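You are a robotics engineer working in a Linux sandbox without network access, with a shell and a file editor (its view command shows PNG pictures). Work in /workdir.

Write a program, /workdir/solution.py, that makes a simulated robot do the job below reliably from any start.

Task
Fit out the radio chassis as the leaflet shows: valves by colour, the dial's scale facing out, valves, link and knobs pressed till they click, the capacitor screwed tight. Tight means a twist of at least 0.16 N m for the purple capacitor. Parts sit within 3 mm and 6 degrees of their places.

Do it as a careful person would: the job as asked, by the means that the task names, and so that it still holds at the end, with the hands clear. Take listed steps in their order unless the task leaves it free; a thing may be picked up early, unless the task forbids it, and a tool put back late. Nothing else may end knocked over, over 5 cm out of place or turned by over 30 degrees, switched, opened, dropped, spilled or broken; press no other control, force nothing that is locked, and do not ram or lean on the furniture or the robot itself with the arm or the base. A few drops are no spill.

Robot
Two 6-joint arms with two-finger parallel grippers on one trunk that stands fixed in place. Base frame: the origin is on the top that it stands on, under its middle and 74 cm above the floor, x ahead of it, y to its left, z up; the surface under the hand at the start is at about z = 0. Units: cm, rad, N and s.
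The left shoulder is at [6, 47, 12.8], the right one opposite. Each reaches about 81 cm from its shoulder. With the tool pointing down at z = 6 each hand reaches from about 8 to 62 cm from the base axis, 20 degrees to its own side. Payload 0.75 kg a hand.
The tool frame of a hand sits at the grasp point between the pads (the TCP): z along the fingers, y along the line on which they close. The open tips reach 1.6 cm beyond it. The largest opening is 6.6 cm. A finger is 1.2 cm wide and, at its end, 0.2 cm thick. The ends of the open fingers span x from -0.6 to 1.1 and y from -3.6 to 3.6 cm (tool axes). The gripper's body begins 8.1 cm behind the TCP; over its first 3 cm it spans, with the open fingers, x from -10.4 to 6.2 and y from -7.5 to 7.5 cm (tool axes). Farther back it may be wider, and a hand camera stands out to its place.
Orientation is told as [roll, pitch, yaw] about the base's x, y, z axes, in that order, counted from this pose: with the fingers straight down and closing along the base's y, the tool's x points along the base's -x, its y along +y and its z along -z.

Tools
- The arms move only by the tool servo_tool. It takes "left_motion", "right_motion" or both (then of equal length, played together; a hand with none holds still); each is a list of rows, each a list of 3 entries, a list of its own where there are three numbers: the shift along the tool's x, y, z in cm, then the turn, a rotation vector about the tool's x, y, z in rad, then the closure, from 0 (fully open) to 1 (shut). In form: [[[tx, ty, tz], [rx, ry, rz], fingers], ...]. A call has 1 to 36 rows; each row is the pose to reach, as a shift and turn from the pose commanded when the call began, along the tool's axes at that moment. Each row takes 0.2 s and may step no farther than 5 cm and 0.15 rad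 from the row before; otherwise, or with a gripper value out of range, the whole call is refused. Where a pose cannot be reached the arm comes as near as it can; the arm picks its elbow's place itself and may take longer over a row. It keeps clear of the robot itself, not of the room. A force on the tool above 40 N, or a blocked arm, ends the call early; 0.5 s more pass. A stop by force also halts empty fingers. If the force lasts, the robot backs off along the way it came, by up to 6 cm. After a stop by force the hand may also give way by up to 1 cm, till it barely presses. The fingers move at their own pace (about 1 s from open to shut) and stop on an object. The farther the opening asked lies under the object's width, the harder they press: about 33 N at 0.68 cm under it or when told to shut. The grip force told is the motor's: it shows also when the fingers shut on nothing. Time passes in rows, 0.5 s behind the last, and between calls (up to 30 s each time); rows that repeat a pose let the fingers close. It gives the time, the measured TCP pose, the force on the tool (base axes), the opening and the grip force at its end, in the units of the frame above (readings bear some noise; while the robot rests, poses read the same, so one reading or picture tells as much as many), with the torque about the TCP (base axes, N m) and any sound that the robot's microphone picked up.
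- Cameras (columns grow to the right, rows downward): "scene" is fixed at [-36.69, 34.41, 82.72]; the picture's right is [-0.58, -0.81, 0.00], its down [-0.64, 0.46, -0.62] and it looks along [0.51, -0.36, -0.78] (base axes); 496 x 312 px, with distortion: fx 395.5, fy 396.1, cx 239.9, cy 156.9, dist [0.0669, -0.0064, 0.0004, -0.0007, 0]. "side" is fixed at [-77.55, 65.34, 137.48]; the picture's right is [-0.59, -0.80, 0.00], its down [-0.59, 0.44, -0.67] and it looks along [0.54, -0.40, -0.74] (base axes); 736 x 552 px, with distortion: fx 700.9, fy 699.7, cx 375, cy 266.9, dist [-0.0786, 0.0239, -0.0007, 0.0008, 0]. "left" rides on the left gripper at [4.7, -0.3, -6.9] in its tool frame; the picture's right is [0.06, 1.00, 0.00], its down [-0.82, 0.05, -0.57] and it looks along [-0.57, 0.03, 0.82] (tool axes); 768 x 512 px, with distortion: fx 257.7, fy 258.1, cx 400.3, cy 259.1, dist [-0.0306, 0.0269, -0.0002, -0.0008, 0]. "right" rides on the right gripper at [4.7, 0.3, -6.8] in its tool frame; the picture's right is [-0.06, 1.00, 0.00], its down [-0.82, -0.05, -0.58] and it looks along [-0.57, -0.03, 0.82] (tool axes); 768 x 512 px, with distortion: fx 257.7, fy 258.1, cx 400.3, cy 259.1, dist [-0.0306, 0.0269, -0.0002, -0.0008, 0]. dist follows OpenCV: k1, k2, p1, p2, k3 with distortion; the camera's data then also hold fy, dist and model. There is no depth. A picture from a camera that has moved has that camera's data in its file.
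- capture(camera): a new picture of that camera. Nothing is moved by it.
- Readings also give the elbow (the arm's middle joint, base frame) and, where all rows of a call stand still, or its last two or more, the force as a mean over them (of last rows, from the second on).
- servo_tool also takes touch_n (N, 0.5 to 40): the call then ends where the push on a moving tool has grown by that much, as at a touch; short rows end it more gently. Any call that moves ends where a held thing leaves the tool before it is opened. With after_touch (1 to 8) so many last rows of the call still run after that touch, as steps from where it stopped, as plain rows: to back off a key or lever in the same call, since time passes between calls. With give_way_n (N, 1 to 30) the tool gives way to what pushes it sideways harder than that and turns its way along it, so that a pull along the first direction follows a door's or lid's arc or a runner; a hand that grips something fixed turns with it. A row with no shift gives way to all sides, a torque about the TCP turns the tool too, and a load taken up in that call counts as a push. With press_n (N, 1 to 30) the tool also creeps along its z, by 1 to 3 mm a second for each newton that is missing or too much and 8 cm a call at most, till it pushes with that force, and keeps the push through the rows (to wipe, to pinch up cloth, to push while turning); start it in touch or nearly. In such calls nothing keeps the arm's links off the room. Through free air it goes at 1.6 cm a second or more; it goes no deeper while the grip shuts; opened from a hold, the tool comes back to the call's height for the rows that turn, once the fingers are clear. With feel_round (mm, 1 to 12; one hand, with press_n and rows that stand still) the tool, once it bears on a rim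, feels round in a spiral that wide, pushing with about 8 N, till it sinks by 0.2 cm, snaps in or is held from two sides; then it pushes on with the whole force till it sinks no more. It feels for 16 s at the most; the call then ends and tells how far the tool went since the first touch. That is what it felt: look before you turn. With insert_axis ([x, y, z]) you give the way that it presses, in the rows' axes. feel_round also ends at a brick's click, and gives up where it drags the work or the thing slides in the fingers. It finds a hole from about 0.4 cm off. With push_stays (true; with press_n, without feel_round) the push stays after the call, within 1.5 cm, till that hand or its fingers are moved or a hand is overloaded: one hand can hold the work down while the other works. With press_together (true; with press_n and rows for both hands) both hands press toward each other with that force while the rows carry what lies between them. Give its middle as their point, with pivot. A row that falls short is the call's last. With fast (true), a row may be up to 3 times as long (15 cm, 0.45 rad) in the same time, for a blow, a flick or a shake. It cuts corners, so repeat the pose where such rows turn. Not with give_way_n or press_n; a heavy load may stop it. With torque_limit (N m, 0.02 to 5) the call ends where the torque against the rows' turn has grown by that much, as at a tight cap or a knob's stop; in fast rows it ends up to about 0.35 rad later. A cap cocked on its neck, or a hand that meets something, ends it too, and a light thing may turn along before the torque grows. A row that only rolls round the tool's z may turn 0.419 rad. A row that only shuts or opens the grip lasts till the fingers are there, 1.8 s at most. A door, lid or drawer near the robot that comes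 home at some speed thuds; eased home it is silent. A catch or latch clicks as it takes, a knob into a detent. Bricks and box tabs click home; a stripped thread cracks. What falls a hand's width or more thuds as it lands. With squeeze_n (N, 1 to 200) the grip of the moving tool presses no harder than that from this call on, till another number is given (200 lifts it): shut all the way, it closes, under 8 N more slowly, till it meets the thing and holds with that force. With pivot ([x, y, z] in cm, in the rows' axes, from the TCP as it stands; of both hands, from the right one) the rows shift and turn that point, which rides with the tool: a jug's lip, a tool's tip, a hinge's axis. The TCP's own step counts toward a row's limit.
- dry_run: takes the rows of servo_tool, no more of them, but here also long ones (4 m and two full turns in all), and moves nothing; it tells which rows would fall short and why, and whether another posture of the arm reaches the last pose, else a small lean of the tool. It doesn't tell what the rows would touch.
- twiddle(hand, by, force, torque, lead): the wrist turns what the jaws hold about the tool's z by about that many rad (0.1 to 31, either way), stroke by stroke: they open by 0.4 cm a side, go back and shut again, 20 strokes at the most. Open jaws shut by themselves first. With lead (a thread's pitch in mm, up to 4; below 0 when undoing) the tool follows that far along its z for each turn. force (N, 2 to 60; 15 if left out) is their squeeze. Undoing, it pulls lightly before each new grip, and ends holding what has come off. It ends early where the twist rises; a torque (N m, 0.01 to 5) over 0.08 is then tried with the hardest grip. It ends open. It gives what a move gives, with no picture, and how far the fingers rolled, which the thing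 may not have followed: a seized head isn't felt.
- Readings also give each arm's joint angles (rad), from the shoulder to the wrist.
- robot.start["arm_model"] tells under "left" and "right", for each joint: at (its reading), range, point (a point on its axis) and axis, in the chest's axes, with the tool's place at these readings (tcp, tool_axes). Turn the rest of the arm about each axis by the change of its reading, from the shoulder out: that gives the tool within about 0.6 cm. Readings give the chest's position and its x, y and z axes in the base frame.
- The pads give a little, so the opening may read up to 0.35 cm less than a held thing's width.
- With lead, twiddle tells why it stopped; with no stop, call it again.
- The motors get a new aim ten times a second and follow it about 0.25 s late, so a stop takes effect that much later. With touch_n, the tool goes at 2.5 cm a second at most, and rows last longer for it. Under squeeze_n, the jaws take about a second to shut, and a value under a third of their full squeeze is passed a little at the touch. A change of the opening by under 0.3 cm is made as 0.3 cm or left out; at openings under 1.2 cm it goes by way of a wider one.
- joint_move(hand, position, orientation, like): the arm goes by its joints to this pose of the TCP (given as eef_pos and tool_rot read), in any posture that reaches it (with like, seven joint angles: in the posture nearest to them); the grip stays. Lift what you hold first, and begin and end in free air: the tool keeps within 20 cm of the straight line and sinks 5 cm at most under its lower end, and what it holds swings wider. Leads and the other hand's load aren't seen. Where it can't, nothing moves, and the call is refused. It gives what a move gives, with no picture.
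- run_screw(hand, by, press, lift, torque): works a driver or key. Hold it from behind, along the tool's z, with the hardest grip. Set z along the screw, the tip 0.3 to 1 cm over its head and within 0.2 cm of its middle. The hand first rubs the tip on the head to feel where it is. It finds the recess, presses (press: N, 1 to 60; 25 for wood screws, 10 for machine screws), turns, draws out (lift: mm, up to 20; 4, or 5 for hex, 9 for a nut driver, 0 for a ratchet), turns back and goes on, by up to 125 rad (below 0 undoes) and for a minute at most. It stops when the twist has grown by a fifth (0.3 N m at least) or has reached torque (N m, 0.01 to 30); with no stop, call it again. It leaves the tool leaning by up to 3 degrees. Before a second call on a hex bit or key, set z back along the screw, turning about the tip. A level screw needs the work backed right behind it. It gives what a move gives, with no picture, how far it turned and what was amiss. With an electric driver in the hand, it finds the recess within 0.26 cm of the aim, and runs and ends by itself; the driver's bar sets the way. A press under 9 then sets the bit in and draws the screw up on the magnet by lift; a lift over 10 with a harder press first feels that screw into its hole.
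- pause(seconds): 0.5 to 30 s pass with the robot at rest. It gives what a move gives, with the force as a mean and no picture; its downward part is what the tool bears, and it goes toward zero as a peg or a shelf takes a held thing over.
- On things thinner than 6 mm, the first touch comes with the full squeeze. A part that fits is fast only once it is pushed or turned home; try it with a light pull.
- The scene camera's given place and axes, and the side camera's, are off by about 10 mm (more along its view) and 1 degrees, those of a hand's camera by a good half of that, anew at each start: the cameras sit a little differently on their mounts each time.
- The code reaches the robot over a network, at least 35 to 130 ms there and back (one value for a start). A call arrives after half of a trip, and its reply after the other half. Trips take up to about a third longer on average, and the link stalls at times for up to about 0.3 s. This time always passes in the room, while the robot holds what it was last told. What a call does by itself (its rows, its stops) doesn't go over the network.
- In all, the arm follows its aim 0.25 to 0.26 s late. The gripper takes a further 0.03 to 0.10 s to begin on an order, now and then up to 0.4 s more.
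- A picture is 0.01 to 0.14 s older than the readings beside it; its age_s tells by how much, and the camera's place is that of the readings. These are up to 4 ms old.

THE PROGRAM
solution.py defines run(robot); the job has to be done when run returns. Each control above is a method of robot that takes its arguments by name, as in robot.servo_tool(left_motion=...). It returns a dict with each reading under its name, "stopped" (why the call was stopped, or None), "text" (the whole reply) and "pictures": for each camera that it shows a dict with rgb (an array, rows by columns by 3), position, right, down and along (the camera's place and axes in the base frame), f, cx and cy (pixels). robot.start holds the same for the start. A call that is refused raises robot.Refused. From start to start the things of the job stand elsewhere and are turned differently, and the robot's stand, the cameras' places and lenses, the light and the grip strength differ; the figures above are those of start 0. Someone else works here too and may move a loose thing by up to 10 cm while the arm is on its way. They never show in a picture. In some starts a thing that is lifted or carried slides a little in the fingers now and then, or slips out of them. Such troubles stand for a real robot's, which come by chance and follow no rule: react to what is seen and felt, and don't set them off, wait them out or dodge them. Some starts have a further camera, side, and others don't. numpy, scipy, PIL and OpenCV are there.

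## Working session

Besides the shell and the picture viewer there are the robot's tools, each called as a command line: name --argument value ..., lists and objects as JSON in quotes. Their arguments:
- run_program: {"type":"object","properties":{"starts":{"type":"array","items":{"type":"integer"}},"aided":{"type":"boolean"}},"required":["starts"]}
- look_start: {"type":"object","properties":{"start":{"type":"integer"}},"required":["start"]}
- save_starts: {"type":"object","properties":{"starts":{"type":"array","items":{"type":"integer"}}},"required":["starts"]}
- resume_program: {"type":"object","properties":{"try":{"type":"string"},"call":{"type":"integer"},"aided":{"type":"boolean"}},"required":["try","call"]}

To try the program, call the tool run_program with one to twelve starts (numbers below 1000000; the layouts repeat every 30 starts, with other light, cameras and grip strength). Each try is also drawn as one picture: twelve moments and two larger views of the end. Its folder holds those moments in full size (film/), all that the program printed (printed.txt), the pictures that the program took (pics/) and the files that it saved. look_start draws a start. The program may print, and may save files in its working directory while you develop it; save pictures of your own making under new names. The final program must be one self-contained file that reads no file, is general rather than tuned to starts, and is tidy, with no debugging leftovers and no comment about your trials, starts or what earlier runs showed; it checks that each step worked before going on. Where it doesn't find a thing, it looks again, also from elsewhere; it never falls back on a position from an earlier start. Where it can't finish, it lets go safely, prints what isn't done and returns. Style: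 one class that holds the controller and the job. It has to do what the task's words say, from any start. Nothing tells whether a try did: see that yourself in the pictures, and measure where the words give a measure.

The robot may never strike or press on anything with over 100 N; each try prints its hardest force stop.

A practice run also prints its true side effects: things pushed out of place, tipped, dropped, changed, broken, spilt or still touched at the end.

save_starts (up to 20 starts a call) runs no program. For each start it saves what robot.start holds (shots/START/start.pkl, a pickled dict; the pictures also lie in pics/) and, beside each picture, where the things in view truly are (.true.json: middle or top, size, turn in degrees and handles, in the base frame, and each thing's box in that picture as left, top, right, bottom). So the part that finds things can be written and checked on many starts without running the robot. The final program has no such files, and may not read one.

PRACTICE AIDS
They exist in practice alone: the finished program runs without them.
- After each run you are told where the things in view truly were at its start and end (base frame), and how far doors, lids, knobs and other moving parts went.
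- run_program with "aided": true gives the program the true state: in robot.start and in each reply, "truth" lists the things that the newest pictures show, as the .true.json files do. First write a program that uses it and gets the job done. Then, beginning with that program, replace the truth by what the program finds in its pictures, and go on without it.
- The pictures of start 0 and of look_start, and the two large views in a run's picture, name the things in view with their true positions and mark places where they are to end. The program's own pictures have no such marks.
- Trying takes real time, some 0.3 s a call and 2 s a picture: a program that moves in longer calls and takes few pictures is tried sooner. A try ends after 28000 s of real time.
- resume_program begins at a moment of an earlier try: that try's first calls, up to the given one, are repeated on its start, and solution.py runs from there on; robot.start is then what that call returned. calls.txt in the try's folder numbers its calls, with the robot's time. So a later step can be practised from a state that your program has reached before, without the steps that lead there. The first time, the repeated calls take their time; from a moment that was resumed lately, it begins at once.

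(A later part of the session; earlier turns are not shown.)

```bash
cd /workdir; cat dev/src/4solid.py dev/src/5arm.py
```

```text
# A block with its foot at pose; its upright edges are rounded by radius, and all edges by bevel.
Solid = namedtuple("Solid", "pose size radius bevel", defaults=(0.0, 0.0))


def block(x, y, size):
    return Solid(upright(x, y, 0), size)


def post(x, y, width, height):
    return Solid(upright(x, y, 0), (width, width, height), width / 2)


def part_solid(name, pose):
    kind = KINDS[name]
    return Solid(pose, (kind.width, kind.length, kind.height), kind.width / 2 * (kind.turns > 4), 1.45 * (name in VALVES))


def chassis_solids():
    return [block(0, 0, (19, 32, DECK + 0.2)), block(6.8, -12, (4.6, 6.4, 9.2)), post(*STUD, 1.2, 5.8),
            *(post(*place, 3.2, 5.65) for place in SOCKETS.values()), *(post(*place, 2.4, 9.0) for place in COILS),
            *(post(*place, 1.2, 6.35) for place in SPINDLES),
            *(block(SLOT[0], SLOT[1] + end, (1.3, 1.4, 7.0)) for end in (-5.9, 5.9))]


def distances(points, solids):
    """For each set of points (sets, points, 3), its least distance to each solid; negative inside."""
    least = np.full((len(points), len(solids)), 9.0)
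    low, high = points.min(1), points.max(1)
    for k, (pose, size, radius, bevel) in enumerate(solids):
        middle, half = apply(pose, size[2] / 2 * UP), np.array(size) / 2
        span = abs(pose[:3, :3]) @ half + 2.5
        near = ((low < middle + span) & (high > middle - span)).all(1)
        out = abs((points[near] - middle) @ pose[:3, :3]) - half + (radius, radius, bevel)
        plan = np.hypot(*np.maximum(out[..., :2], 0).T).T + np.minimum(out[..., :2].max(-1), 0) - radius + bevel
        gaps = np.hypot(np.maximum(plan, 0), np.maximum(out[..., 2], 0)) + np.minimum(np.maximum(plan, out[..., 2]), 0)
        least[near, k] = gaps.min(1) - bevel
    return least


def hand_points(gap):
    """Points on the gripper's surface, in the tool's axes."""
    points = []
    for back, side in itertools.product((0, 0.7, 1.5, 2.4, 3.4, 4.5, 5.7, 7, 8.3), (1, -1)):
        outer = gap / 2 + min(0.25 + 0.42 * back, 2.8)
        across = np.linspace(-0.2 - 0.36 * back, 0.95 + 0.22 * back, 3)
        points += [(x, side * y, 1.6 - back) for x in across for y in (outer, gap / 2)]
    around = np.arange(8) * np.pi / 4
    return np.vstack([points, grid((-2.4, 0, 2.4), np.linspace(-7.5, 7.5, 9), (-8.1,)),
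                      grid(np.linspace(-10.4, -4, 4), (-2.5, 0, 2.5), (-8.1,)), grid((-10.4,), (-2.5, 2.5), (-11,)),
                      *(grid((x,), (-2.1, 0, 2.1), (z,)) for x, z in ((4.7, -6.9), (6.4, -5.7), (7.7, -7.6))),
                      *(np.c_[4.5 * np.cos(around), 4.5 * np.sin(around), np.full(8, z)] for z in (-13, -18, -23))])


def part_points(name):
    """Points on a part's surface, in its own axes."""
    kind = KINDS[name]
    if kind.turns > 4:
        plan = circle((0, 0, 0), kind.width / 2, 8)[:, :3]
    else:
        plan = grid((-kind.width / 2, kind.width / 2), np.linspace(-0.5, 0.5, 2 + int(kind.length / 1.6)) * kind.length, [0])
    return np.vstack([plan + share * kind.height * UP for share in (0, 0.5, 1)])


def attitude(pose, shoulder):
    """A tool pose as its place, its fingers' tilt, and its yaw from the line that leads out from the shoulder."""
    tilt = np.cross(-UP, pose[:3, 2]) / np.sinc(np.arccos(np.clip(-pose[2, 2], -1, 1)) / np.pi)
    ahead, out = (spin(-tilt) @ pose[:3, :3] @ DOWN)[:, 0], pose[:3, 3] - shoulder
    return np.r_[pose[:3, 3], tilt[:2], np.angle(complex(*ahead[:2]) / complex(*out[:2]))]


def from_attitude(values, shoulder):
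    yaw = values[5] + np.arctan2(values[1] - shoulder[1], values[0] - shoulder[0])
    return frame(values[:3], spin((*values[3:5], 0)) @ spin((0, 0, yaw)) @ DOWN)


class RadioFitter:
    def __init__(self, robot):
        self.robot = robot
        self.state = robot.start
        self.base = frame((-20, 0, 0))      # the robot's base; set when the chassis is found
        self.arms = {hand: self.new_arm(hand) for hand in ("right", "left")}
        self.parts = []                     # each with name, pose and fitted
        self.fixtures = []                  # solids that were found by looking
        self.clicked = False

    # ---- the arms' model

    def new_arm(self, hand):
        start = self.robot.start
        model, chest = start["arm_model"][hand], np.array(start["chest position"])
        axes = np.array(model["axis"])[JOINTS]
        left, _, right = np.linalg.svd(np.array(model["tool_axes"]).T)
        arm = SimpleNamespace(hand=hand, side=1 if hand == "left" else -1, at=np.array(model["at"])[JOINTS],
                              axes=axes / np.linalg.norm(axes, axis=1, keepdims=True),
                              points=np.array(model["point"])[JOINTS] + chest,
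                              limits=np.array(model["range"])[JOINTS],
                              tcp=frame(np.array(model["tcp"]) + chest, left @ right),
                              errors=np.zeros(12), camera_shift=np.zeros(6), sightings=[],
                              local=np.eye(4), lead=np.zeros(6), closure=0.0, parked=False, part=None, held=None)
        arm.mount = inverse(self.read_pose(arm)) @ develop(start["pictures"][hand]).told
        return arm

    def read_pose(self, arm):
        axes = Rotation.from_euler("xyz", self.state[arm.hand + "_tool_rot"]).as_matrix() @ DOWN
        return frame(self.state[arm.hand + "_eef_pos"], axes)

    def joints(self, arm):
        """Joint angles that give the pose as read, which is told more finely than they are."""
        return self.solve(arm, self.read_pose(arm), np.array(self.state[arm.hand + "_joint angles"])[JOINTS])

    def forward(self, arm, angles):
        """The tool's pose in the base frame, its Jacobian, and the joints' places."""
        pose, axes, points = np.eye(4), [], []
        for axis, point, angle in zip(arm.axes, arm.points, angles - arm.at):
            axes.append(pose[:3, :3] @ axis)
            points.append(apply(pose, point))
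            turn = spin(axis * angle)
            pose = pose @ frame(point - turn @ point, turn)
        pose, axes, points = pose @ arm.tcp, np.array(axes), np.array(points)
        return pose, np.r_[np.cross(axes, pose[:3, 3] - points).T, axes.T], points

    def solve(self, arm, goal, angles):
        """Joint angles for a pose in the base frame, or None."""
        for _ in range(25):
            pose, jacobian, _ = self.forward(arm, angles)
            miss = np.r_[goal[:3, 3] - pose[:3, 3], cv2.Rodrigues(goal[:3, :3] @ pose[:3, :3].T)[0].ravel()]
            change = np.linalg.lstsq(jacobian, miss, rcond=1e-5)[0]
            angles = angles + change / max(1, abs(change).max() / 0.5)
            if abs(change).max() < 2e-4:
                return angles
        return None

    def bend(self, arm, angles, errors):
        """How far the true joints lie from their readings: a fixed offset and a sag under gravity."""
        _, jacobian, points = self.forward(arm, angles)
        lever = np.cross(points[5] - points, -UP) * jacobian[3:].T / 30
        return errors[:6] + lever.sum(1) * np.array([0, errors[6], errors[7], 0, errors[8], 0])

    def true_pose(self, arm, angles, errors=None):
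        errors = arm.errors if errors is None else errors
        bent = self.forward(arm, angles + self.bend(arm, angles, errors))[0]
        return arm.local @ shifted(self.base @ bent, errors[9:])

    def where(self, arm):
        return self.true_pose(arm, self.joints(arm))

    def shoulder(self, arm):
        return apply(self.base, arm.points[1]) + arm.errors[9:]

    def angles_for(self, arm, goal, near=None):
        """The joint readings at which the tool truly is at goal, or None if it is out of reach."""
        goal = inverse(self.base) @ shifted(inverse(arm.local) @ goal, -arm.errors[9:])
        if near is None:
            out = goal[:2, 3] - arm.points[0][:2]
            swing = np.arctan2(out[1], out[0]) * arm.axes[0][2]
            roll = swing - np.arctan2(-goal[0, 1], goal[1, 1]) * arm.axes[0][2]
            near = np.array([swing, 0.2, 1.4, 0, 1.5, (roll + np.pi) % (2 * np.pi) - np.pi])
        angles = self.solve(arm, goal, near)
        if angles is None:
            return None
        angles = angles - self.bend(arm, angles, arm.errors)
        return angles if ((angles > arm.limits[:, 0] + 0.03) & (angles < arm.limits[:, 1] - 0.03)).all() else None

    # ---- moving

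    def call(self, name, **arguments):
        reply = getattr(self.robot, name)(**arguments)
        if "left_eef_pos" in reply:
            self.state = reply
        for sound in re.findall("snap|pop", str(reply.get("heard"))):
            self.clicked = sound == "snap"
        return reply

    def gap(self, arm):
        return self.state[arm.hand + "_finger_gap"]

    def slack(self, arm, angles):
        """How far a joint's command must lead it to overcome friction, and to bear the arm's weight."""
        points = self.forward(arm, angles)[2]
        out = np.linalg.norm((points[5] - points[1])[:2]) - 30
        return (np.array([2.5, 9.3 + 0.28 * out, 8.7, 3.5, 3.5, 3.0]) * 1e-3,
                np.array([0, -9 - 0.55 * out, -7, 0, -1.5, 0]) * 1e-3)

    def command(self, arm, aims, **options):
        """Sends the joints' aims, row by row, as poses of the tool."""
        before = self.joints(arm)
        origin = previous = self.forward(arm, before + arm.lead + self.slack(arm, before)[1])[0]
        rows = []
        for aim in aims:
            pose = self.forward(arm, aim + self.slack(arm, aim)[1])[0]
            way = six(inverse(previous) @ pose)
            parts = int(max(np.linalg.norm(way[:3]) / 4.3, np.linalg.norm(way[3:]) / 0.145)) + 1
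            rows += [previous @ step(way * (k + 1) / parts) for k in range(parts)]
            previous = pose
        while rows:
            count = next((k for k, pose in enumerate(rows[:36])
                          if np.linalg.norm(six(inverse(origin) @ pose)[3:]) > 2.8), 36)
            batch, rows = rows[:count], rows[count:]
            motion = [[way[:3].tolist(), way[3:].tolist(), arm.closure]
                      for way in (six(inverse(origin) @ pose) for pose in batch)]
            reply = self.call("servo_tool", **{arm.hand + "_motion": motion}, **options)
            origin = batch[-1]
            if reply["stopped"]:
                arm.lead = -self.slack(arm, self.joints(arm))[1]
                return reply
        arm.lead = aims[-1] - self.joints(arm)
        return reply

    def play(self, arm, path, free=True, **options):
        """Follows joint angles, leading each joint that has to move by its friction."""
        last = self.joints(arm)
        sense, aims = np.clip(arm.lead / self.slack(arm, last)[0], -1, 1), []
        for angles in path:
            moving = abs(angles - last) > 8e-4
            sense, last = np.where(moving, np.sign(angles - last), sense), np.where(moving, angles, last)
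            band = self.slack(arm, last)[0]
            aims.append(last + sense * band)
        reply = self.command(arm, aims, **options)
        if free:
            arm.lead = np.clip(arm.lead, -band, band)
        return reply

    def push(self, arm, pose, force, at):
        """Presses down on a point with the tool at pose, by winding up the soft joints."""
        angles = self.angles_for(arm, pose, self.joints(arm))
        load = self.load(arm, angles, -force * UP, at)
        aim = angles + load + np.clip(load / 0.003, -1, 1) * self.slack(arm, angles)[0]
        return self.command(arm, [(self.joints(arm) + arm.lead + aim) / 2, aim])

    def rest(self, arm):
        """Takes the load off the joints without moving the tool."""
        angles = self.joints(arm)
        return self.command(arm, [angles + arm.lead / 2, angles + 0.4 * np.clip(arm.lead, -0.01, 0.01)])

    def load(self, arm, angles, force, at):
        """How far the joints must be led for the tool to exert a force at a point."""
        pose, jacobian, _ = self.forward(arm, angles)
        lever = at - self.true_pose(arm, angles)[:3, 3]
        return np.r_[force, np.cross(lever, force)] @ jacobian / STIFFNESS

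    def straight(self, arm, start, goal, angles, stride):
        way = np.r_[goal[:3, 3] - start[:3, 3], six(goal @ inverse(start))[3:]]
        count = int(max(np.linalg.norm(way[:3]) / stride, np.linalg.norm(way[3:]) / 0.1)) + 1
        path = []
        for share in np.arange(1, count + 1) / count:
            pose = frame(start[:3, 3] + share * way[:3], spin(share * way[3:]) @ start[:3, :3])
            angles = self.angles_for(arm, pose, angles)
            if angles is None:
                raise Trouble("the way is out of reach")
            path.append(angles)
        return path

    def move(self, arm, *goals, stride=1.5, **options):
        """Goes through the goals on straight lines."""
        start, path = self.where(arm), [self.joints(arm)]
        for goal in goals:
            path += self.straight(arm, start, goal, path[-1], stride)
            start = goal
        return self.play(arm, path[1:], **options)

    def settle(self, arm, goal, within=0.07, tries=4):
        for _ in range(tries):
            miss = six(inverse(goal) @ self.where(arm))
            if np.linalg.norm(miss[:2]) < within and abs(miss[2]) < 2 * within and abs(miss[3:]).max() < within / 6:
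                return
            self.move(arm, goal)

    def grip(self, arm, gap, **options):
        arm.closure = float(np.clip(1 - gap / OPEN, 0, 1))
        aim = self.joints(arm) + arm.lead
        stopped = self.call("servo_tool", **{arm.hand + "_motion": [[[0, 0, 0], [0, 0, 0], arm.closure]] * 2},
                            **options)["stopped"]
        arm.lead = -self.slack(arm, aim)[1] if stopped else aim - self.joints(arm)
```

```bash
cd /workdir; cat dev/src/6plan.py dev/src/7see.py
```

```text
    # ---- planning

    def solids(self, without=None):
        """All that a hand must keep clear of."""
        x, y = self.base[:2, 3]
        own = [post(x, y, 10.6, 6.5), post(x, y, 7.6, 13), Solid(frame((x, y, 10), spin((0, -0.35, 0))), (5, 5, 50), 2.5)]
        for arm in self.arms.values():
            own += [post(*self.shoulder(arm)[:2], 20, 2), post(*self.shoulder(arm)[:2], 13, 16)]
        return [Solid(upright(0, 0, -9), (300, 300, 9)), *chassis_solids(), *own, *self.fixtures,
                *(part_solid(part.name, part.pose) for part in self.parts if part is not without)]

    def headroom(self, arm, pose):
        """How far the tool can rise before the arm is stretched out; negative if it is out of reach."""
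        out = apply(pose, WRIST) - self.shoulder(arm)
        return np.sqrt(max(REACH ** 2 - out[0] ** 2 - out[1] ** 2, 0)) - out[2]

    def route(self, arm, start, goal, angles, body, solids):
        """Joint angles for a way up, across and down that is as low as the things around allow, or None."""
        shoulder = self.shoulder(arm)
        first, last = attitude(start, shoulder), attitude(goal, shoulder)
        count = int(max(np.linalg.norm((last - first)[:3]) / 2.5, abs(last - first)[3:].max() / 0.11)) + 2
        stages = np.linspace(first, last, count)
        out = stages[:, :2] - shoulder[:2]
        radius = np.linalg.norm(out, axis=1, keepdims=True)
        stages[:, :2] = shoulder[:2] + out * np.maximum(1, min(radius[0], radius[-1]) / radius)
        level = [from_attitude(stage, shoulder) for stage in stages]
        room = np.array([self.headroom(arm, pose) for pose in level])
        points, best = np.array([apply(pose, body) for pose in level]), (0.4, None)
        for height in np.arange(stages[:, 2].min(), 32, 1.5):
            rises = np.maximum(np.minimum(height - stages[:, 2], room), 0)
            clear = distances(points + rises[:, None, None] * UP, solids).min()
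            if clear > best[0] + 0.05:
                best = (clear, rises)
            if clear > 1.6:
                break
        if best[1] is None:
            return None
        poses = [shifted(pose, rise * UP) for pose, rise in zip(level, best[1])]
        poses, path = [start, poses[0], *poses, poses[-1], goal], [angles]
        try:
            for here, there in zip(poses, poses[1:]):
                path += self.straight(arm, here, there, path[-1], 3)
        except Trouble:
            return None
        return path[1:]

    def passes(self, arm, path):
        """Asks the robot whether it can follow a path without meeting itself."""
        origin = inverse(self.read_pose(arm))
        ways = [six(origin @ self.forward(arm, angles)[0]) for angles in path[::-1][::len(path) // 30 + 1][::-1]]
        motion = [[way[:3].tolist(), way[3:].tolist(), arm.closure] for way in ways]
        return "every row is in reach" in self.call("dry_run", **{arm.hand + "_motion": motion})

    def body(self, arm):
        points = hand_points(self.gap(arm))
        return points if arm.part is None else np.vstack([points, apply(arm.held, part_points(arm.part.name))])

    def travel(self, arm, goal):
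        """Takes the hand, with what it holds, over everything to goal."""
        arm.local, arm.parked = np.eye(4), False
        path = self.route(arm, self.where(arm), goal, self.joints(arm), self.body(arm), self.solids(arm.part))
        if path is None:
            raise Trouble("there is no free way")
        stopped = self.play(arm, path)["stopped"]
        if stopped or np.linalg.norm((self.where(arm) - goal)[:3, 3]) > 1.5:
            raise Trouble(stopped or "the arm did not get there")

    def park(self, arm):
        if not arm.parked:
            self.travel(arm, self.base @ tool((24, arm.side * 44, 24)))
            arm.parked = True

    def make_room(self, arm):
        self.park(self.arms["left" if arm.hand == "right" else "right"])

    def grasps(self, name):
        """The tool's poses in a part's axes at which it can be held, each with its cost."""
        kind = KINDS[name]
        pad = frame((0 if name == "capacitor" else -0.35, 0, -0.8))
        for lean, yaw in itertools.product(kind.leans, (np.pi / 2, -np.pi / 2) if name == "dial" else (0,)):
            yield abs(lean) * (6 if lean < 0 and name != "knob" else 1.5) + 4 * lean ** 2, tool(kind.hold * UP, yaw, lean) @ pad

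    def stations(self, arm, name, pose, grasp, rise, solids, seated):
        """The ways round in which a hand can come down on a part at pose, each with its cost."""
        kind, found = KINDS[name], []
        turned = [pose @ upright(0, 0, 0, 2 * np.pi * k / kind.turns) for k in range(kind.turns)]
        turned = [each for each in turned if self.headroom(arm, each @ grasp) > rise]
        if not turned:
            return []
        body = hand_points(kind.width + PLAY)
        swept = np.vstack([apply(grasp, body) + lift * UP for lift in np.arange(0, rise, 2.5)])
        for each, clear in zip(turned, distances(np.array([apply(each, swept) for each in turned]), solids)):
            angles = self.angles_for(arm, each @ grasp) if clear.min() > 0.25 else None
            if angles is not None and abs(angles[5]) < 2.85:
                stretch = np.linalg.norm(apply(each @ grasp, WRIST) + rise * UP - self.shoulder(arm))
                cost = (3 * np.maximum(1.5 - clear[1:], 0) ** 2).sum() + (max(stretch - 53, 0) / 4) ** 2
                cost += 0.5 * abs(angles[3]) + 0.1 * abs(angles[5])
                if seated:
                    cost += 2 * max(1 - self.marks_in_view(arm, shifted(each @ grasp, (kind.hover - kind.seat) * UP), kind.gap) / 90, 0)
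                found.append(SimpleNamespace(cost=cost, pose=each, angles=angles, failures=0))
        return found

    def plans(self, part, seat, hover):
        """The ways for one hand to bring a part to a seat, cheapest first."""
        kind, others, plans = KINDS[part.name], self.solids(part), []
        lift = max(kind.height - kind.hold + 3, 5)
        for arm, (cost, grasp) in itertools.product(self.arms.values(), self.grasps(part.name)):
            if plans and cost > min(plan.cost for plan in plans) + 3:
                continue
            picks = self.stations(arm, part.name, part.pose, grasp, lift, others, False)
            places = picks and self.stations(arm, part.name, seat, grasp, max(hover - seat[2, 3], lift), others, True)
            plans += [SimpleNamespace(cost=cost + pick.cost + place.cost, arm=arm, part=part, grasp=grasp, lift=lift,
                                      pick=pick, place=place, hover=hover, final=True)
                      for pick, place in itertools.product(picks, places)]
        return sorted(plans, key=lambda plan: plan.cost)

    def feasible(self, plan):
        """Tries a plan's whole way in thought, and marks the end of it that fails."""
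        arm, part, grasp, seat = plan.arm, plan.part, plan.grasp, plan.place.pose
        if plan.pick.failures > 2 or plan.place.failures > 2:
            return False
        self.make_room(arm)
        above = shifted(plan.pick.pose @ grasp, plan.lift * UP)
        hand = hand_points(KINDS[part.name].width + PLAY)
        there = self.route(arm, self.where(arm), above, self.joints(arm), hand, self.solids())
        if there is None or not self.passes(arm, there + [plan.pick.angles]):
            plan.pick.failures += 3
            return False
        laden = np.vstack([hand, apply(inverse(grasp), part_points(part.name))])
        over = shifted(seat @ grasp, (plan.hover - seat[2, 3]) * UP)
        back = self.route(arm, above, over, there[-1], laden, self.solids(part))
        plan.pick.failures += 1
        plan.place.failures += 1
        return back is not None and self.passes(arm, there + back + [plan.place.angles])

    def choose(self, name, seat):
        """The best plan for a loose part of a kind: straight to the seat, or to the deck for the other hand."""
        kind = KINDS[name]
        parts = [part for part in self.parts if part.name == name and not part.fitted]
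        if not parts:
            raise Lost(f"no {name} is in sight")
        plans = [plan for part in parts for plan in self.plans(part, seat, kind.hover)]
        if name in ("can", "capacitor") and all(plan.cost > 3 for plan in plans):
            for part, place in itertools.product(parts, FREE_SPOTS):
                spot = upright(*place, DECK)
                if all(np.linalg.norm((other.pose - spot)[:2, 3]) > 5 for other in self.parts):
                    onward = self.plans(SimpleNamespace(name=name, pose=spot), seat, kind.hover)
                    for plan in onward and self.plans(part, spot, DECK + 2.8):
                        plan.cost, plan.final = plan.cost + onward[0].cost + 1.5, False
                        plans.append(plan)
        for plan in sorted(plans, key=lambda plan: plan.cost):
            if self.feasible(plan):
                plan.pick, plan.seat = plan.pick.pose, plan.place.pose
                return plan
        raise Trouble(f"no hand can bring the {name} to its place")

    # ---- seeing

    def snap(self, arm):
        """A picture from the hand's camera, with that camera's pose as the arm's model gives it."""
        picture = develop(self.call("capture", camera=arm.hand)["pictures"][arm.hand])
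        near = self.joints(arm)
        picture.angles = self.solve(arm, picture.told @ inverse(arm.mount), near)
        picture.arm, picture.gap = arm, self.gap(arm)
        picture.whole = picture.clear
        self.aim(picture)
        arm.picture = picture
        return picture

    def camera(self, arm):
        return arm.mount @ step(arm.camera_shift)

    def finger_mask(self, picture, gap):
        """Which pixels of a hand's picture the fingers leave free."""
        free = picture.whole.copy()
        for side in (1, -1):
            corners = np.vstack([FINGER, [[-3.5, 12, -7.5], [2.6, 12, -5.5]]]) + (0, gap / 2, 0)
            outline = pixels(picture, apply(inverse(self.camera(picture.arm)), corners * (1, side, 1))).astype(np.int32)
            cv2.fillPoly(free, [outline], 0)
            cv2.polylines(free, [outline], True, 0, 5)
        return free

    def aim(self, picture):
        picture.pose = self.true_pose(picture.arm, picture.angles) @ self.camera(picture.arm)
        picture.clear = self.finger_mask(picture, picture.gap)

    def marks_in_view(self, arm, pose, gap):
        """How many points of the chassis's outline the camera would see with the tool at pose."""
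        camera = pose @ self.camera(arm)
        at = pixels(arm.picture, apply(inverse(camera), chassis_outline(camera[:3, 3])[:, :3]))
        return int(sample(self.finger_mask(arm.picture, gap), at).sum())

    def sight_chassis(self, picture, slack=1.0):
        """Corrects the picture's pose by the chassis's rings, and keeps it for the arm's calibration."""
        guess = picture.pose
        pivot = picture.pose @ inverse(self.camera(picture.arm))
        fit = fit_outline(picture, chassis_outline, lambda v: inverse(pivot @ step(v) @ inverse(pivot) @ guess),
                          slack * np.array([0.15, 0.15, 0.15, 0.006, 0.006, 0.006]),
                          (6, 4, 3, 2, 2) if slack < 2 else (14, 10, 6, 4, 3, 2, 2))
        if fit.hits < 25 or fit.share < 0.2:
            return False
        picture.pose = pivot @ step(fit.values) @ inverse(pivot) @ guess
        wobble = np.diag(np.array([0.05, 0.05, 0.05, 0.002, 0.002, 0.002]) ** 2)
        doubt = np.linalg.inv(fit.information + np.diag([1, 1, 1, 400, 400, 400]) * 0.1) + wobble
        picture.arm.sightings.append((picture.angles, picture.pose, np.linalg.cholesky(np.linalg.inv(doubt)).T))
        picture.fit = fit
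        return True

    def calibrate(self, arm, rounds=3):
        """Fits the arm's errors to all its sightings of the chassis."""
        back = inverse(self.camera(arm))
        spread = np.array([0.02, 0.012, 0.012, 0.04, 0.03, 0.07, 0.004, 0.004, 0.004, 0.6, 0.6, 0.15])

        def misses(errors):
            return np.array([weight @ six(inverse(pose @ back) @ self.true_pose(arm, angles, errors))
                             for angles, pose, weight in arm.sightings])

        miss = misses(arm.errors)
        slopes = np.stack([misses(arm.errors + 0.01 * e) - miss for e in np.diag(spread)], -1) * 100
        for _ in range(rounds):
            change = np.zeros(12)
            for _ in range(8):
                trust = (1 + ((miss + slopes @ change) ** 2).sum(1) / 30) ** -0.5
                rows, wanted = (slopes * trust[:, None, None]).reshape(-1, 12), (miss * trust[:, None]).ravel()
                change = -np.linalg.solve(rows.T @ rows + np.eye(12), rows.T @ wanted + arm.errors / spread)
            arm.errors = arm.errors + change * spread
            miss = misses(arm.errors)
        return np.linalg.norm(miss, axis=1)

    def calibrate_camera(self, arm, pictures):
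        """Finds the camera's true place on the hand from the outline of the open fingers."""
        mean = SimpleNamespace(**vars(pictures[0]))
        mean.rgb, mean.clear = np.mean([picture.rgb for picture in pictures], 0), mean.whole
        rows = finger_outline(mean.gap)
        shifts = grid(np.arange(-1.6, 1.7, 0.1), np.arange(-1.6, 1.7, 0.1), np.arange(-2.4, 2.5, 0.15))
        points = apply(inverse(arm.mount), rows[:, :3])
        inward = np.cross(rows[:, 3:6] @ arm.mount[:3, :3], points)
        inward *= 0.1 / np.linalg.norm(inward, axis=1, keepdims=True)
        logs = np.log(mean.rgb @ LUMA + 8).astype(np.float32)
        inside, outside = (sample(logs, pixels(mean, points + k * inward - shifts[:, None])) for k in (1, -1))
        first = np.r_[shifts[np.minimum(outside - inside, 0.8).sum(1).argmax()], 0, 0, 0]
        fit = fit_outline(mean, lambda eye: rows, lambda v: inverse(arm.mount @ step(first + v)),
                          [0.5, 0.5, 0.5, 0.005, 0.005, 0.005])
        if fit.share < 0.5:
            raise Trouble("the fingers are not seen")
        arm.camera_shift = first + fit.values

    def find_chassis(self, picture):
        """Searches the picture for the row of coloured rings; gives how the chassis lies from its guess."""
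        rows = np.vstack([circle((*place, DECK), 2.35, 10, RING_STEPS[name]) for name, place in SOCKETS.items()])
        inward = 0.45 * np.cross(UP, rows[:, 3:6])
        logs, places = np.log(picture.rgb + 8), grid(np.arange(-12, 12, 0.5), np.arange(-18, 18, 0.5), [0])
        best = (0, None)
        for yaw, rise in itertools.product(np.arange(-0.24, 0.25, 0.04), (-1, 0, 1)):
            turned = upright(0, 0, rise, yaw)
            inner, outer = (pixels(picture, apply(inverse(picture.pose), apply(turned, rows[:, :3] + k * inward)
                                                  + places[:, None])) for k in (1, -1))
            miss = np.linalg.norm(sample(logs, inner) - sample(logs, outer) - rows[:, 6:9], axis=2)
            match = np.clip(0.7 - miss / np.linalg.norm(rows[:, 6:9], axis=1), 0, 1) * sample(picture.clear, inner)
            score = np.sqrt(match.reshape(len(places), len(SOCKETS), -1).mean(2)).mean(1)
            if score.max() > best[0]:
                best = (score.max(), shifted(turned, places[score.argmax()]))
        return best[1] if best[0] > 0.3 else None

    def learn_arm(self, arm, first):
        """Looks at the chassis from several sides, to learn where it stands and how the arm errs."""
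        self.make_room(arm)
        side, pictures = arm.side, [develop(self.robot.start["pictures"][arm.hand])]
        pictures[0].whole, pictures[0].gap = pictures[0].clear, self.robot.start[arm.hand + "_finger_gap"]
        for x, y in ((18, 12), (24, 20), (14, 4), (26, 6)):
            self.travel(arm, self.base @ tool((x, side * y, 23), 0, -0.25))
            pictures.append(self.snap(arm))
            found = self.find_chassis(pictures[-1])
            if found is not None:
                break
        else:
            raise Trouble("the chassis is not found")
        if first:
            self.base = inverse(frame(found[:3, 3] * (1, 1, 0))) @ self.base
            found = frame(found[:3, 3] * UP, found[:3, :3])
            self.aim(pictures[-1])
        pictures[-1].pose = inverse(found) @ pictures[-1].pose
        self.sight_chassis(pictures[-1], 10)
        self.calibrate_camera(arm, pictures)
        self.calibrate(arm)
        middle = self.base[1, 3]
        for x, y, z, yaw, lean in ((-3, 16, 17, -0.7, -0.1), (2, 5, 16, 0.6, -0.2), (-2, 3, 14, 0, 0.1),
                                   (3, 12, 22, -1.2, -0.1), (-1, 22, 19, -0.3, -0.35)):
            self.travel(arm, tool((x, side * y + middle * (0.6 if side * middle > 0 else 0), z), side * yaw, lean))
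            pictures.append(self.snap(arm))
            if self.sight_chassis(pictures[-1], 5):
                self.calibrate(arm)
        self.calibrate_camera(arm, pictures)
        if len(arm.sightings) < 3:
            raise Trouble("the chassis is seen too seldom to calibrate the arm")
        self.calibrate(arm)
        return pictures[1:]
```

```bash
cd /workdir; cat dev/src/8find.py dev/src/9job.py; cat dev/aid.py dev/dat.py dev/ed.py dev/build.py solution.py
```

```text
    def refer(self, picture):
        """Lets the arm go by the chassis as this picture shows it, until it next travels."""
        guess = picture.pose
        picture.clear = picture.clear.copy()
        for part in self.parts:
            pose = self.where(picture.arm) @ picture.arm.held if part is picture.arm.part else part.pose
            corners = apply(inverse(guess) @ pose, part_points(part.name) * (1.15, 1.15, 1))
            if corners[:, 2].min() > 0.5:
                cv2.fillConvexPoly(picture.clear, cv2.convexHull(pixels(picture, corners).astype(np.int32)), 0)
        seen = self.sight_chassis(picture, 1.9)
        picture.arm.local = picture.pose @ inverse(guess) @ picture.arm.local
        picture.clear = self.finger_mask(picture, picture.gap)
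        return seen

    def survey(self, arm, higher=0):
        """Pictures of an arm's side of the table."""
        self.make_room(arm)
        pictures = []
        for x, y, yaw in ((27, 30, 0), (16, 28, 0), (6, 25, 0)):
            self.travel(arm, self.base @ tool((x, arm.side * y, 22 + higher), yaw, -0.2))
            pictures.append(self.snap(arm))
        return pictures

    def get_ready(self):
        pictures = []
        for hand in ("right", "left"):
            self.learn_arm(self.arms[hand], hand == "right")
            pictures += self.survey(self.arms[hand])
        self.take_stock(pictures)

    # ---- handling parts

    def checked(self, reply):
        if reply["stopped"]:
            raise Trouble(reply["stopped"])

    def take(self, plan):
        """Looks at the part from close by, comes down round it, looks again, grips it and lifts it."""
        arm, part, kind = plan.arm, plan.part, KINDS[plan.part.name]
        self.grip(arm, kind.width + PLAY)
        self.travel(arm, shifted(plan.pick @ plan.grasp, plan.lift * UP))
        part.pose = plan.pick = self.sight_part(arm, part, plan.pick)
        goal = plan.pick @ plan.grasp
        self.checked(self.move(arm, shifted(goal, plan.lift * UP), shifted(goal, 0.2 * UP), stride=1, touch_n=22))
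        self.settle(arm, goal, 0.1)
        part.pose = plan.pick = self.sight_part(arm, part, plan.pick, low=True)
        self.settle(arm, plan.pick @ plan.grasp, 0.1)
        held = inverse(self.where(arm)) @ plan.pick
        self.grip(arm, 0, squeeze_n=200)
        if abs(self.gap(arm) - kind.gap) > (0.2 if part.name == "dial" else 0.5):
            raise Lost(f"the {part.name} is not in the fingers")
        held[1, 3] = 0
        arm.part, arm.held = part, held
        self.checked(self.move(arm, shifted(self.where(arm), 2 * UP), stride=0.5))
        self.checked(self.move(arm, shifted(plan.pick @ plan.grasp, plan.lift * UP)))
        self.sight_held(self.snap(arm))

    def carrying(self, arm, foot, height):
        """The tool's pose that has the held part upright over foot, at a height."""
        return shifted(foot, (height - foot[2, 3]) * UP) @ inverse(arm.held)

    def align(self, arm, foot, height):
        """Brings the held part over foot, going by what the camera shows of the part and the chassis."""
        for _ in range(4):
            picture = self.snap(arm)
            self.refer(picture)
            self.sight_held(picture)
            goal = self.carrying(arm, foot, height)
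            miss = np.linalg.norm((self.where(arm) @ arm.held - foot)[:2, 3])
            self.settle(arm, goal, 0.05)
            if miss < 0.2:
                return

    def foot_height(self, arm):
        return (self.where(arm) @ arm.held)[2, 3]

    def sink(self, arm, foot, height):
        """Lowers the held part in short steps. Tells whether it got down without being caught."""
        start = self.foot_height(arm)
        for level in np.linspace(start, height, int(abs(start - height) / 1.1) + 2)[1:]:
            self.checked(self.move(arm, self.carrying(arm, foot, level), stride=0.3, free=False))
            if self.foot_height(arm) > level + 0.35:
                return False
        return True

    def press(self, arm, foot, force):
        pose = self.carrying(arm, foot, self.foot_height(arm))
        return self.push(arm, pose, force, (pose @ arm.held)[:3, 3])

    def seat(self, arm, foot, spring):
        """Lowers the held part onto foot and presses it home. Tells whether that worked."""
        self.clicked = False
        if not self.sink(arm, foot, spring or foot[2, 3] + 0.2):
            return False
        if spring:
            for force in (8, 13, 17, 21, 25, 29):
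                if self.clicked or self.press(arm, foot, force)["stopped"]:
                    break
        self.press(arm, foot, 4)
        return self.clicked if spring else self.foot_height(arm) < foot[2, 3] + 0.4

    def slot_in(self, arm, foot):
        """Lets the dial's near end into its post first and draws it up to that post's back, then levels it."""
        near = np.sign(self.shoulder(arm)[1] - foot[1, 3])
        loose, snug = (foot @ frame((0, near * shift, 0), spin((-0.1 * near, 0, 0))) for shift in (-0.35, 0.15))
        self.settle(arm, self.carrying(arm, loose, 8.2))
        if not self.sink(arm, loose, 6.6):
            return False
        self.settle(arm, self.carrying(arm, snug, 6.6), 0.1, 2)
        self.checked(self.move(arm, self.carrying(arm, shifted(foot, (0, 0.12 * near, 0)), 5.9), stride=0.2, free=False))
        return self.foot_height(arm) < 6.25

    def roll(self, arm, angles, end, force=0, **options):
        """Turns the wrist alone, with the other joints at angles and pressing down with force."""
        turns = np.linspace(self.joints(arm)[5], end, int(abs(end - self.joints(arm)[5]) / 0.14) + 2)[1:]
        if not force:
            return self.play(arm, [np.r_[angles[:5], turn] for turn in turns])
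        load = self.load(arm, angles, -force * UP, np.array([*STUD, DECK]))
        aim = angles + load + np.clip(load / 0.003, -1, 1) * self.slack(arm, angles)[0]
        return self.command(arm, [np.r_[aim[:5], turn] for turn in turns], **options)

    def screw(self, arm):
        """Runs the capacitor down with a light grip, then tightens it in small steps with the hardest."""
        kind, here = KINDS["capacitor"], self.where(arm)
        angles = self.angles_for(arm, tool((*STUD, here[2, 3]), np.arctan2(-here[0, 1], here[1, 1])), self.joints(arm))
        clockwise = -np.sign(self.forward(arm, angles)[1][5, 5])

        def regrip(turn, squeeze):
            self.rest(arm)
            self.grip(arm, kind.width + PLAY)
            self.roll(arm, angles, turn)
            self.settle(arm, self.true_pose(arm, np.r_[angles[:5], turn]))
            self.grip(arm, 0, squeeze_n=squeeze)
            if abs(self.gap(arm) - kind.gap) > 0.4:
                raise Lost("the capacitor is not in the fingers")

        for _ in range(9):
            if self.roll(arm, angles, 2.8 * clockwise, 4, torque_limit=0.1)["stopped"]:
                regrip(-0.5 * clockwise, 200)
                twists = []
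                while len(twists) < 16 and max(twists, default=0) < 0.36:
                    reply = self.command(arm, [self.joints(arm) + arm.lead + (0, 0, 0, 0, 0, 0.03 * clockwise)])
                    twists.append(reply[arm.hand + "_moment"][2])
                if max(twists) >= 0.36 or np.mean(twists[-4:]) > 0.24:
                    self.rest(arm)
                    return
            regrip(-2.8 * clockwise, 10)
        raise Trouble("the capacitor does not tighten")

    def release(self, arm, foot):
        """Opens the fingers and rises clear of the part, which stays at foot."""
        part, kind = arm.part, KINDS[arm.part.name]
        self.grip(arm, kind.width + PLAY)
        part.pose, arm.part = foot, None
        self.rise(arm, kind.height - kind.hold + 3)

    def rise(self, arm, by):
        here = self.where(arm)
        self.move(arm, shifted(here, min(by, self.headroom(arm, here) + 1) * UP), stride=1)

    def put(self, plan):
        """Brings the held part to its seat, feeling round for the way in if it is caught."""
        arm, part = plan.arm, plan.part
        spring = KINDS[part.name].spring if plan.final else None
        self.travel(arm, self.carrying(arm, plan.seat, plan.hover))
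        for shift in [(0, 0), (0, 0), *(0.25 * np.array([np.cos(k), np.sin(k)]) for k in np.arange(0, 12, 2.4))]:
            foot = shifted(plan.seat, (*shift, 0))
            self.align(arm, foot, plan.hover)
            if (part.name != "dial" or self.slot_in(arm, foot)) and self.seat(arm, foot, spring):
                break
            self.checked(self.move(arm, self.carrying(arm, foot, plan.hover), stride=0.5))
        else:
            raise Trouble(f"the {part.name} does not go in")
        rest = plan.seat
        if part.name == "capacitor" and plan.final:
            self.screw(arm)
            rest = shifted(rest, -0.4 * UP)
        self.release(arm, rest)
        part.fitted = plan.final and self.is_home(arm, part) and (self.clicked or not spring)

    def let_go(self, plan):
        """Frees a hand after trouble: what it still holds is set down where it came from."""
        arm = plan.arm
        if arm.part is not None and self.gap(arm) > 0.6 * KINDS[arm.part.name].gap and arm.closure == 1:
            self.travel(arm, self.carrying(arm, plan.pick, plan.pick[2, 3] + plan.lift))
            self.sink(arm, plan.pick, plan.pick[2, 3])
            self.release(arm, plan.pick)
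        else:
            arm.part = None
            self.grip(arm, KINDS[plan.part.name].width + PLAY)
            self.rise(arm, 5)

    # ---- the job

    def fit(self, name, place):
        """Puts a part of a kind into its place, trying again after trouble."""
        troubles = []
        while len(troubles) < 6:
            plan = None
            try:
                plan = self.choose(name, upright(*place, KINDS[name].seat))
                self.take(plan)
                self.put(plan)
                if plan.part.fitted:
                    return
                if plan.final:
                    raise Trouble(f"the {name} is not home")
            except Trouble as trouble:
                troubles.append(trouble)
                if plan is not None:
                    self.let_go(plan)
                self.look_around(name, plan, len(troubles))
        raise troubles[-1]

    def work(self):
        steps = [*(("can", place) for place in COILS), ("capacitor", STUD),
                 *((name, SOCKETS[name]) for name in ("link", *VALVES)), ("shield", SOCKETS["green"]),
                 ("dial", SLOT), *(("knob", place) for place in SPINDLES)]
        try:
            self.get_ready()
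            while steps:
                self.fit(*steps[0])
                del steps[0]
        except (Trouble, self.robot.Refused) as trouble:
            print(f"Stopped: {trouble}. Not fitted: {', '.join(name for name, _ in steps)}.")
        else:
            print("The chassis is fitted out.")
        for arm in self.arms.values():
            with contextlib.suppress(Trouble, self.robot.Refused):
                self.park(arm)


def run(robot):
    RadioFitter(robot).work()
"""development harness: logs everything; the truth can stand in for perception"""
import sys,time,traceback; sys.path.insert(0,'/workdir/dev')
from radio import *; import radio; from rec import say; import pickle
NAMES={'coil can':'can','capacitor':'capacitor','link':'link','shield':'shield','dial plate':'dial','knob':'knob',**{c+' radio':c for c in VALVES}}
def name_of(t): return next((v for k,v in NAMES.items() if k in t['name']),None)
def pose_of(t,y0): return upright(t['centre'][0]-19,t['centre'][1]-y0,t['foot_top_z'][0],np.radians(t['yaw']+90))
def yaw_of(T): return np.arctan2(-T[0,1],T[1,1])
def wrap(a,p): return (a+p/2)%p-p/2
class Log(RadioFitter):
    def __init__(s,robot):
        s.n=0; s.truth=robot.start.get('truth',[]); s.shot=None; s.t=0; super().__init__(robot)
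    @property
    def y0(s): return round(-s.base[1,3]/5)*5
    def call(s,name,**k):
        rep=super().call(name,**k); s.n+=1; s.t=rep.get('time',s.t)
        if name=='capture': s.truth=rep.get('truth',[]); s.shot=rep['pictures'][k['camera']]
        elif name!='dry_run':
            if rep.get('stopped'): say('   STOP',s.n,rep['stopped'][:150])
            if rep.get('heard'): say('   HEARD',s.n,rep['heard'])
        return rep
    def snap(s,arm):
        p=super().snap(arm); p.truth=s.truth; p.n=s.n; p.shot=s.shot; return p
    def keep(s,p,tag,**k):
        d=dict(tag=tag,n=p.n,shot={**p.shot,'rgb':cv2.imencode('.png',p.shot['rgb'][...,::-1])[1]},pose=p.pose,cam=s.camera(p.arm),gap=p.gap,hand=p.arm.hand,truth=p.truth,y0=s.y0,base=s.base,
               parts=[(q.name,q.pose,q.fitted) for q in s.parts],local=p.arm.local,held=p.arm.held if p.arm.part else None,holding=p.arm.part and p.arm.part.name,fixtures=[tuple(f) for f in s.fixtures],**k)
        with open('data.pkl','ab') as f: pickle.dump(d,f)
    def true(s,name,at,truth=None):
        c=[t for t in (s.truth if truth is None else truth) if name_of(t)==name]
        return min(c,key=lambda t:np.linalg.norm((pose_of(t,s.y0)-at)[:3,3])) if c else None
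    def survey(s,arm,*a,**k):
        P=super().survey(arm,*a,**k)
        for p in P: s.keep(p,'survey')
        return P
    def choose(s,name,seat):
        t=time.process_time(); p=super().choose(name,seat)
        say(f"PLAN {name} {'' if p.final else 'relay '}{p.arm.hand} lean {np.arcsin(-p.grasp[2,0]):.2f} yaw {np.degrees(yaw_of(p.pick@p.grasp)):.0f}/{np.degrees(yaw_of(p.seat@p.grasp)):.0f} cost {p.cost:.1f} from",p.pick[:3,3],f'call {s.n} t {s.t:.0f} cpu {time.process_time()-t:.1f}/{time.process_time():.0f}'); return p
    def refer(s,p):
        g=p.pose; ok=super().refer(p); T=s.where(p.arm)
        say('   refer',ok and f'{p.fit.hits} {p.fit.share:.2f}','shift',(p.pose@inverse(g)@T-T)[:3,3],'rot',six(p.pose@inverse(g))[3:]*57); return ok
    def seat(s,arm,foot,spring):
        ok=super().seat(arm,foot,spring); say('   seat',ok,(s.where(arm)@arm.held-foot)[:3,3],'force',s.state[arm.hand+'_contact_force']); return ok
    def press(s,arm,foot,force):
        r=super().press(arm,foot,force); say('      press',force,(s.where(arm)@arm.held-foot)[:3,3],s.state[arm.hand+'_contact_force']); return r
    def screw(s,arm):
        s.twists=[]; super().screw(arm); say('   twists',s.twists[-22:])
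    def command(s,arm,aims,**o):
        r=super().command(arm,aims,**o)
        if hasattr(s,'twists'): s.twists.append(r[arm.hand+'_moment'][2])
        return r
    def sink(s,arm,foot,h):
        ok=super().sink(arm,foot,h); say('      sink',ok,'to',round(h,2),'off',(s.where(arm)@arm.held-foot)[:2,3],'z',round(s.foot_height(arm),2)); return ok
    def slot_in(s,arm,foot):
        ok=super().slot_in(arm,foot); p=s.snap(arm); t=s.true('dial',foot); s.keep(p,'slot',name='dial',guess=s.where(arm)@arm.held)
        say('      slot',ok,(s.where(arm)@arm.held-foot)[:3,3],t and (t['centre'],t['foot_top_z'],t['tilt'])); return ok
    def fit(s,name,place):
        for a in s.arms.values(): a.picture.shot=None
        if s.skip: s.skip-=1; return
        A={h:{k:v for k,v in vars(a).items() if k not in('picture','sightings')} for h,a in s.arms.items()}
        with open('state.pkl','ab') as f: pickle.dump((s.n,s.step,dict(arms=A,base=s.base,parts=s.parts,fixtures=[tuple(x) for x in s.fixtures])),f)
        say('STEP',s.step,name,'call',s.n); s.step+=1
        if s.step<=s.last: super().fit(name,place)
    skip=step=0; last=99; resume=None
    def get_ready(s):
        if not s.resume: return super().get_ready()
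        with open(f'/workdir/runs/{s.resume[0]}/state.pkl','rb') as f:
            while True:
                n,step,d=pickle.load(f)
                if n>=s.resume[1]: break
        s.n=n; s.skip=s.step=step; s.base=d['base']; s.parts=d['parts']; s.fixtures=[Solid(*x) for x in d['fixtures']]
        for h,a in d['arms'].items(): s.arms[h]=SimpleNamespace(**a,sightings=[]); s.snap(s.arms[h])
    def new_arm(s,hand): return None if s.resume else super().new_arm(hand)
    def let_go(s,plan):
        say('TROUBLE',s.n,repr(sys.exc_info()[1]),'gap',s.gap(plan.arm)); super().let_go(plan)
    def work(s):
        try: super().work()
        except Exception: say(traceback.format_exc()); raise
        say('END t',s.t,'calls',s.n,'cpu',time.process_time(),'fitted',sum(p.fitted for p in s.parts))
class Aided(Log):
    def take_stock(s,pictures):
        T=[t for p in pictures[::-1] for t in p.truth]; names={name_of(t) for t in T}
        s.parts=[p for p in s.parts if p.fitted or p.name not in names]
        for t in T:
            if name_of(t) and all(np.linalg.norm((p.pose-pose_of(t,s.y0))[:2,3])>1.5 or p.name!=name_of(t) for p in s.parts):
                s.parts.append(SimpleNamespace(name=name_of(t),pose=pose_of(t,s.y0),fitted=False))
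                if t['tilt']>10: say('LYING',t); s.parts.pop()
        if not s.fixtures:
            p=next(p.pose for p in s.parts if p.name=='dial'); s.fixtures.append(Solid(shifted(p,-p[2,3]*UP),(4.4,14.4,2)))
            t=next((t for t in T if 'leaflet' in t['name']),None)
            if not t:
                import os,t1; t=next((t for t in t1.truth(int(os.getcwd().split('start')[-1])) if 'leaflet' in t['name']),None)
            if t: s.fixtures.append(Solid(pose_of(t,s.y0)@frame((-9.65,0,0),spin((0,0.471,0)))@frame((0.5,0,0)),(1,42,30)))
            else: say('no leaflet'); s.fixtures.append(Solid(upright(24,0,0)@frame((-9.65,0,0),spin((0,0.471,0)))@frame((0.5,0,0)),(1,46,30)))
    def like(s,t,pose):
        q=pose_of(t,s.y0); k=KINDS[name_of(t)]
        return upright(*q[:3,3],yaw_of(pose)+(wrap(yaw_of(q)-yaw_of(pose),2*np.pi/k.turns) if k.turns<=4 else 0))
    def sight_part(s,arm,part,pose,low=False):
        p=s.snap(arm); t=s.true(part.name,pose); s.keep(p,'low' if low else 'close',name=part.name,guess=pose)
        if t is None or np.linalg.norm((pose_of(t,s.y0)-pose)[:3,3])>1: say('   MOVED',part.name,low,pose[:3,3],t and pose_of(t,s.y0)[:3,3]); raise Lost('moved')
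        return s.like(t,pose)
    def sight_held(s,p):
        arm=p.arm; T=s.where(arm); now=T@arm.held; t=s.true(arm.part.name,now); over=hasattr(p,'fit')
        s.keep(p,'over' if over else 'held',name=arm.part.name,guess=now)
        if t is None: say('   held: not in view'); return
        q=pose_of(t,s.y0); say('   held','over' if over else 'lifted','true-est in tool',(q-now)[:3,3]@T[:3,:3],'tilt',t['tilt'],'gap',s.gap(arm),'true',q[:3,3])
        if over: arm.held=inverse(T)@shifted(now,(q-now)[:3,3])
    def is_home(s,arm,part):
        p=s.snap(arm); s.refer(p); t=s.true(part.name,part.pose); s.keep(p,'home',name=part.name,guess=part.pose)
        if t is None: say('   home: not in view'); return True
        d=(pose_of(t,s.y0)-part.pose)[:3,3]; say('   HOME',part.name,d,'yaw',t['yaw'],'tilt',t['tilt']); part.pose=s.like(t,part.pose)
        return abs(d).max()<0.35 and t['tilt']<6
    def look_around(s,name,plan,count):
        say('LOOK',name,count,repr(sys.exc_info()[1])); a=s.arms['right' if name in('can','capacitor','dial','knob') else 'left']
        s.take_stock(([plan.arm.picture] if plan else [])+s.survey(a))
import sys,glob,pickle; sys.path.insert(0,'/workdir/dev')
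from radio import *; import radio; from aid import name_of,pose_of,yaw_of,wrap; from mont import mont
np.set_printoptions(suppress=True,precision=2,linewidth=200)
def raw(run):
    with open(f'/workdir/runs/{run}/data.pkl','rb') as f:
        while True:
            try: yield pickle.load(f)
            except EOFError: return
class F(RadioFitter):
    def __init__(s): pass
    def camera(s,arm): return arm.cam
def pic(d,run=''):
    p=develop({**d['shot'],'rgb':cv2.imdecode(d['shot']['rgb'],1)[...,::-1]}); vars(p).update({k:v for k,v in d.items() if k!='shot'})
    p.run=run; p.whole=p.clear; p.arm=SimpleNamespace(cam=d['cam'],hand=d['hand'],sightings=[]); p.clear=F().finger_mask(p,p.gap); p.angles=None; return p
def data(runs,want=lambda d:True):
    for run in sorted(r.split('/')[-1] for g in runs.split(',') for r in glob.glob(f'/workdir/runs/{g}*')):
        try:
            for d in raw(run+'/'[:0]):
                if want(d): yield pic(d,run)
        except FileNotFoundError: pass
def show(p,X,half=70,k=2.5,rows=None,pose=None,gam=.8,text=None,col=(0,255,0)):
    u=pixels(p,apply(inverse(p.pose),X)); M=np.array([[-k,0,k*(half+u[0])],[0,-k,k*(half+u[1])]])
    o=cv2.warpAffine(p.rgb,M,(int(2*half*k),)*2,flags=cv2.INTER_CUBIC); o=np.ascontiguousarray((255*(np.clip(o,0,255)/255)**gam).astype(np.uint8)[...,::-1])
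    if rows is not None:
        for q in pixels(p,apply(inverse(p.pose)@(np.eye(4) if pose is None else pose),rows[:,:3])):
            x,y=(M@[*q,1]).round().astype(int)
            if 0<=x<o.shape[1]-1 and 0<=y<o.shape[0]-1: o[y:y+(1+(k>1.6)),x:x+(1+(k>1.6))]=col
    if text: cv2.putText(o,text,(3,13),0,0.45,(0,255,255),1)
    return o
import subprocess
def sub(f,a,b,n=1):
    import glob; f=glob.glob(f'/workdir/dev/src/{f}*')[0]
    s=open(f).read(); assert s.count(a)>=1,(f,a); assert n==0 or s.count(a)==n,(s.count(a),a); open(f,'w').write(s.replace(a,b))
def cut(f,a,b,new=''):
    import glob; f=glob.glob(f'/workdir/dev/src/{f}*')[0]
    s=open(f).read(); i=s.index(a); j=s.index(b,i+1) if b else len(s); open(f,'w').write(s[:i]+new+s[j:])
import atexit; atexit.register(lambda:subprocess.run(['python','/workdir/dev/build.py']))
import glob
open('/workdir/dev/radio.py','w').write(''.join(open(f).read() for f in sorted(glob.glob('/workdir/dev/src/*.py'))))
import sys; sys.path.insert(0,'/workdir/dev')
from aid import *
def run(robot): Aided(robot).work()
```

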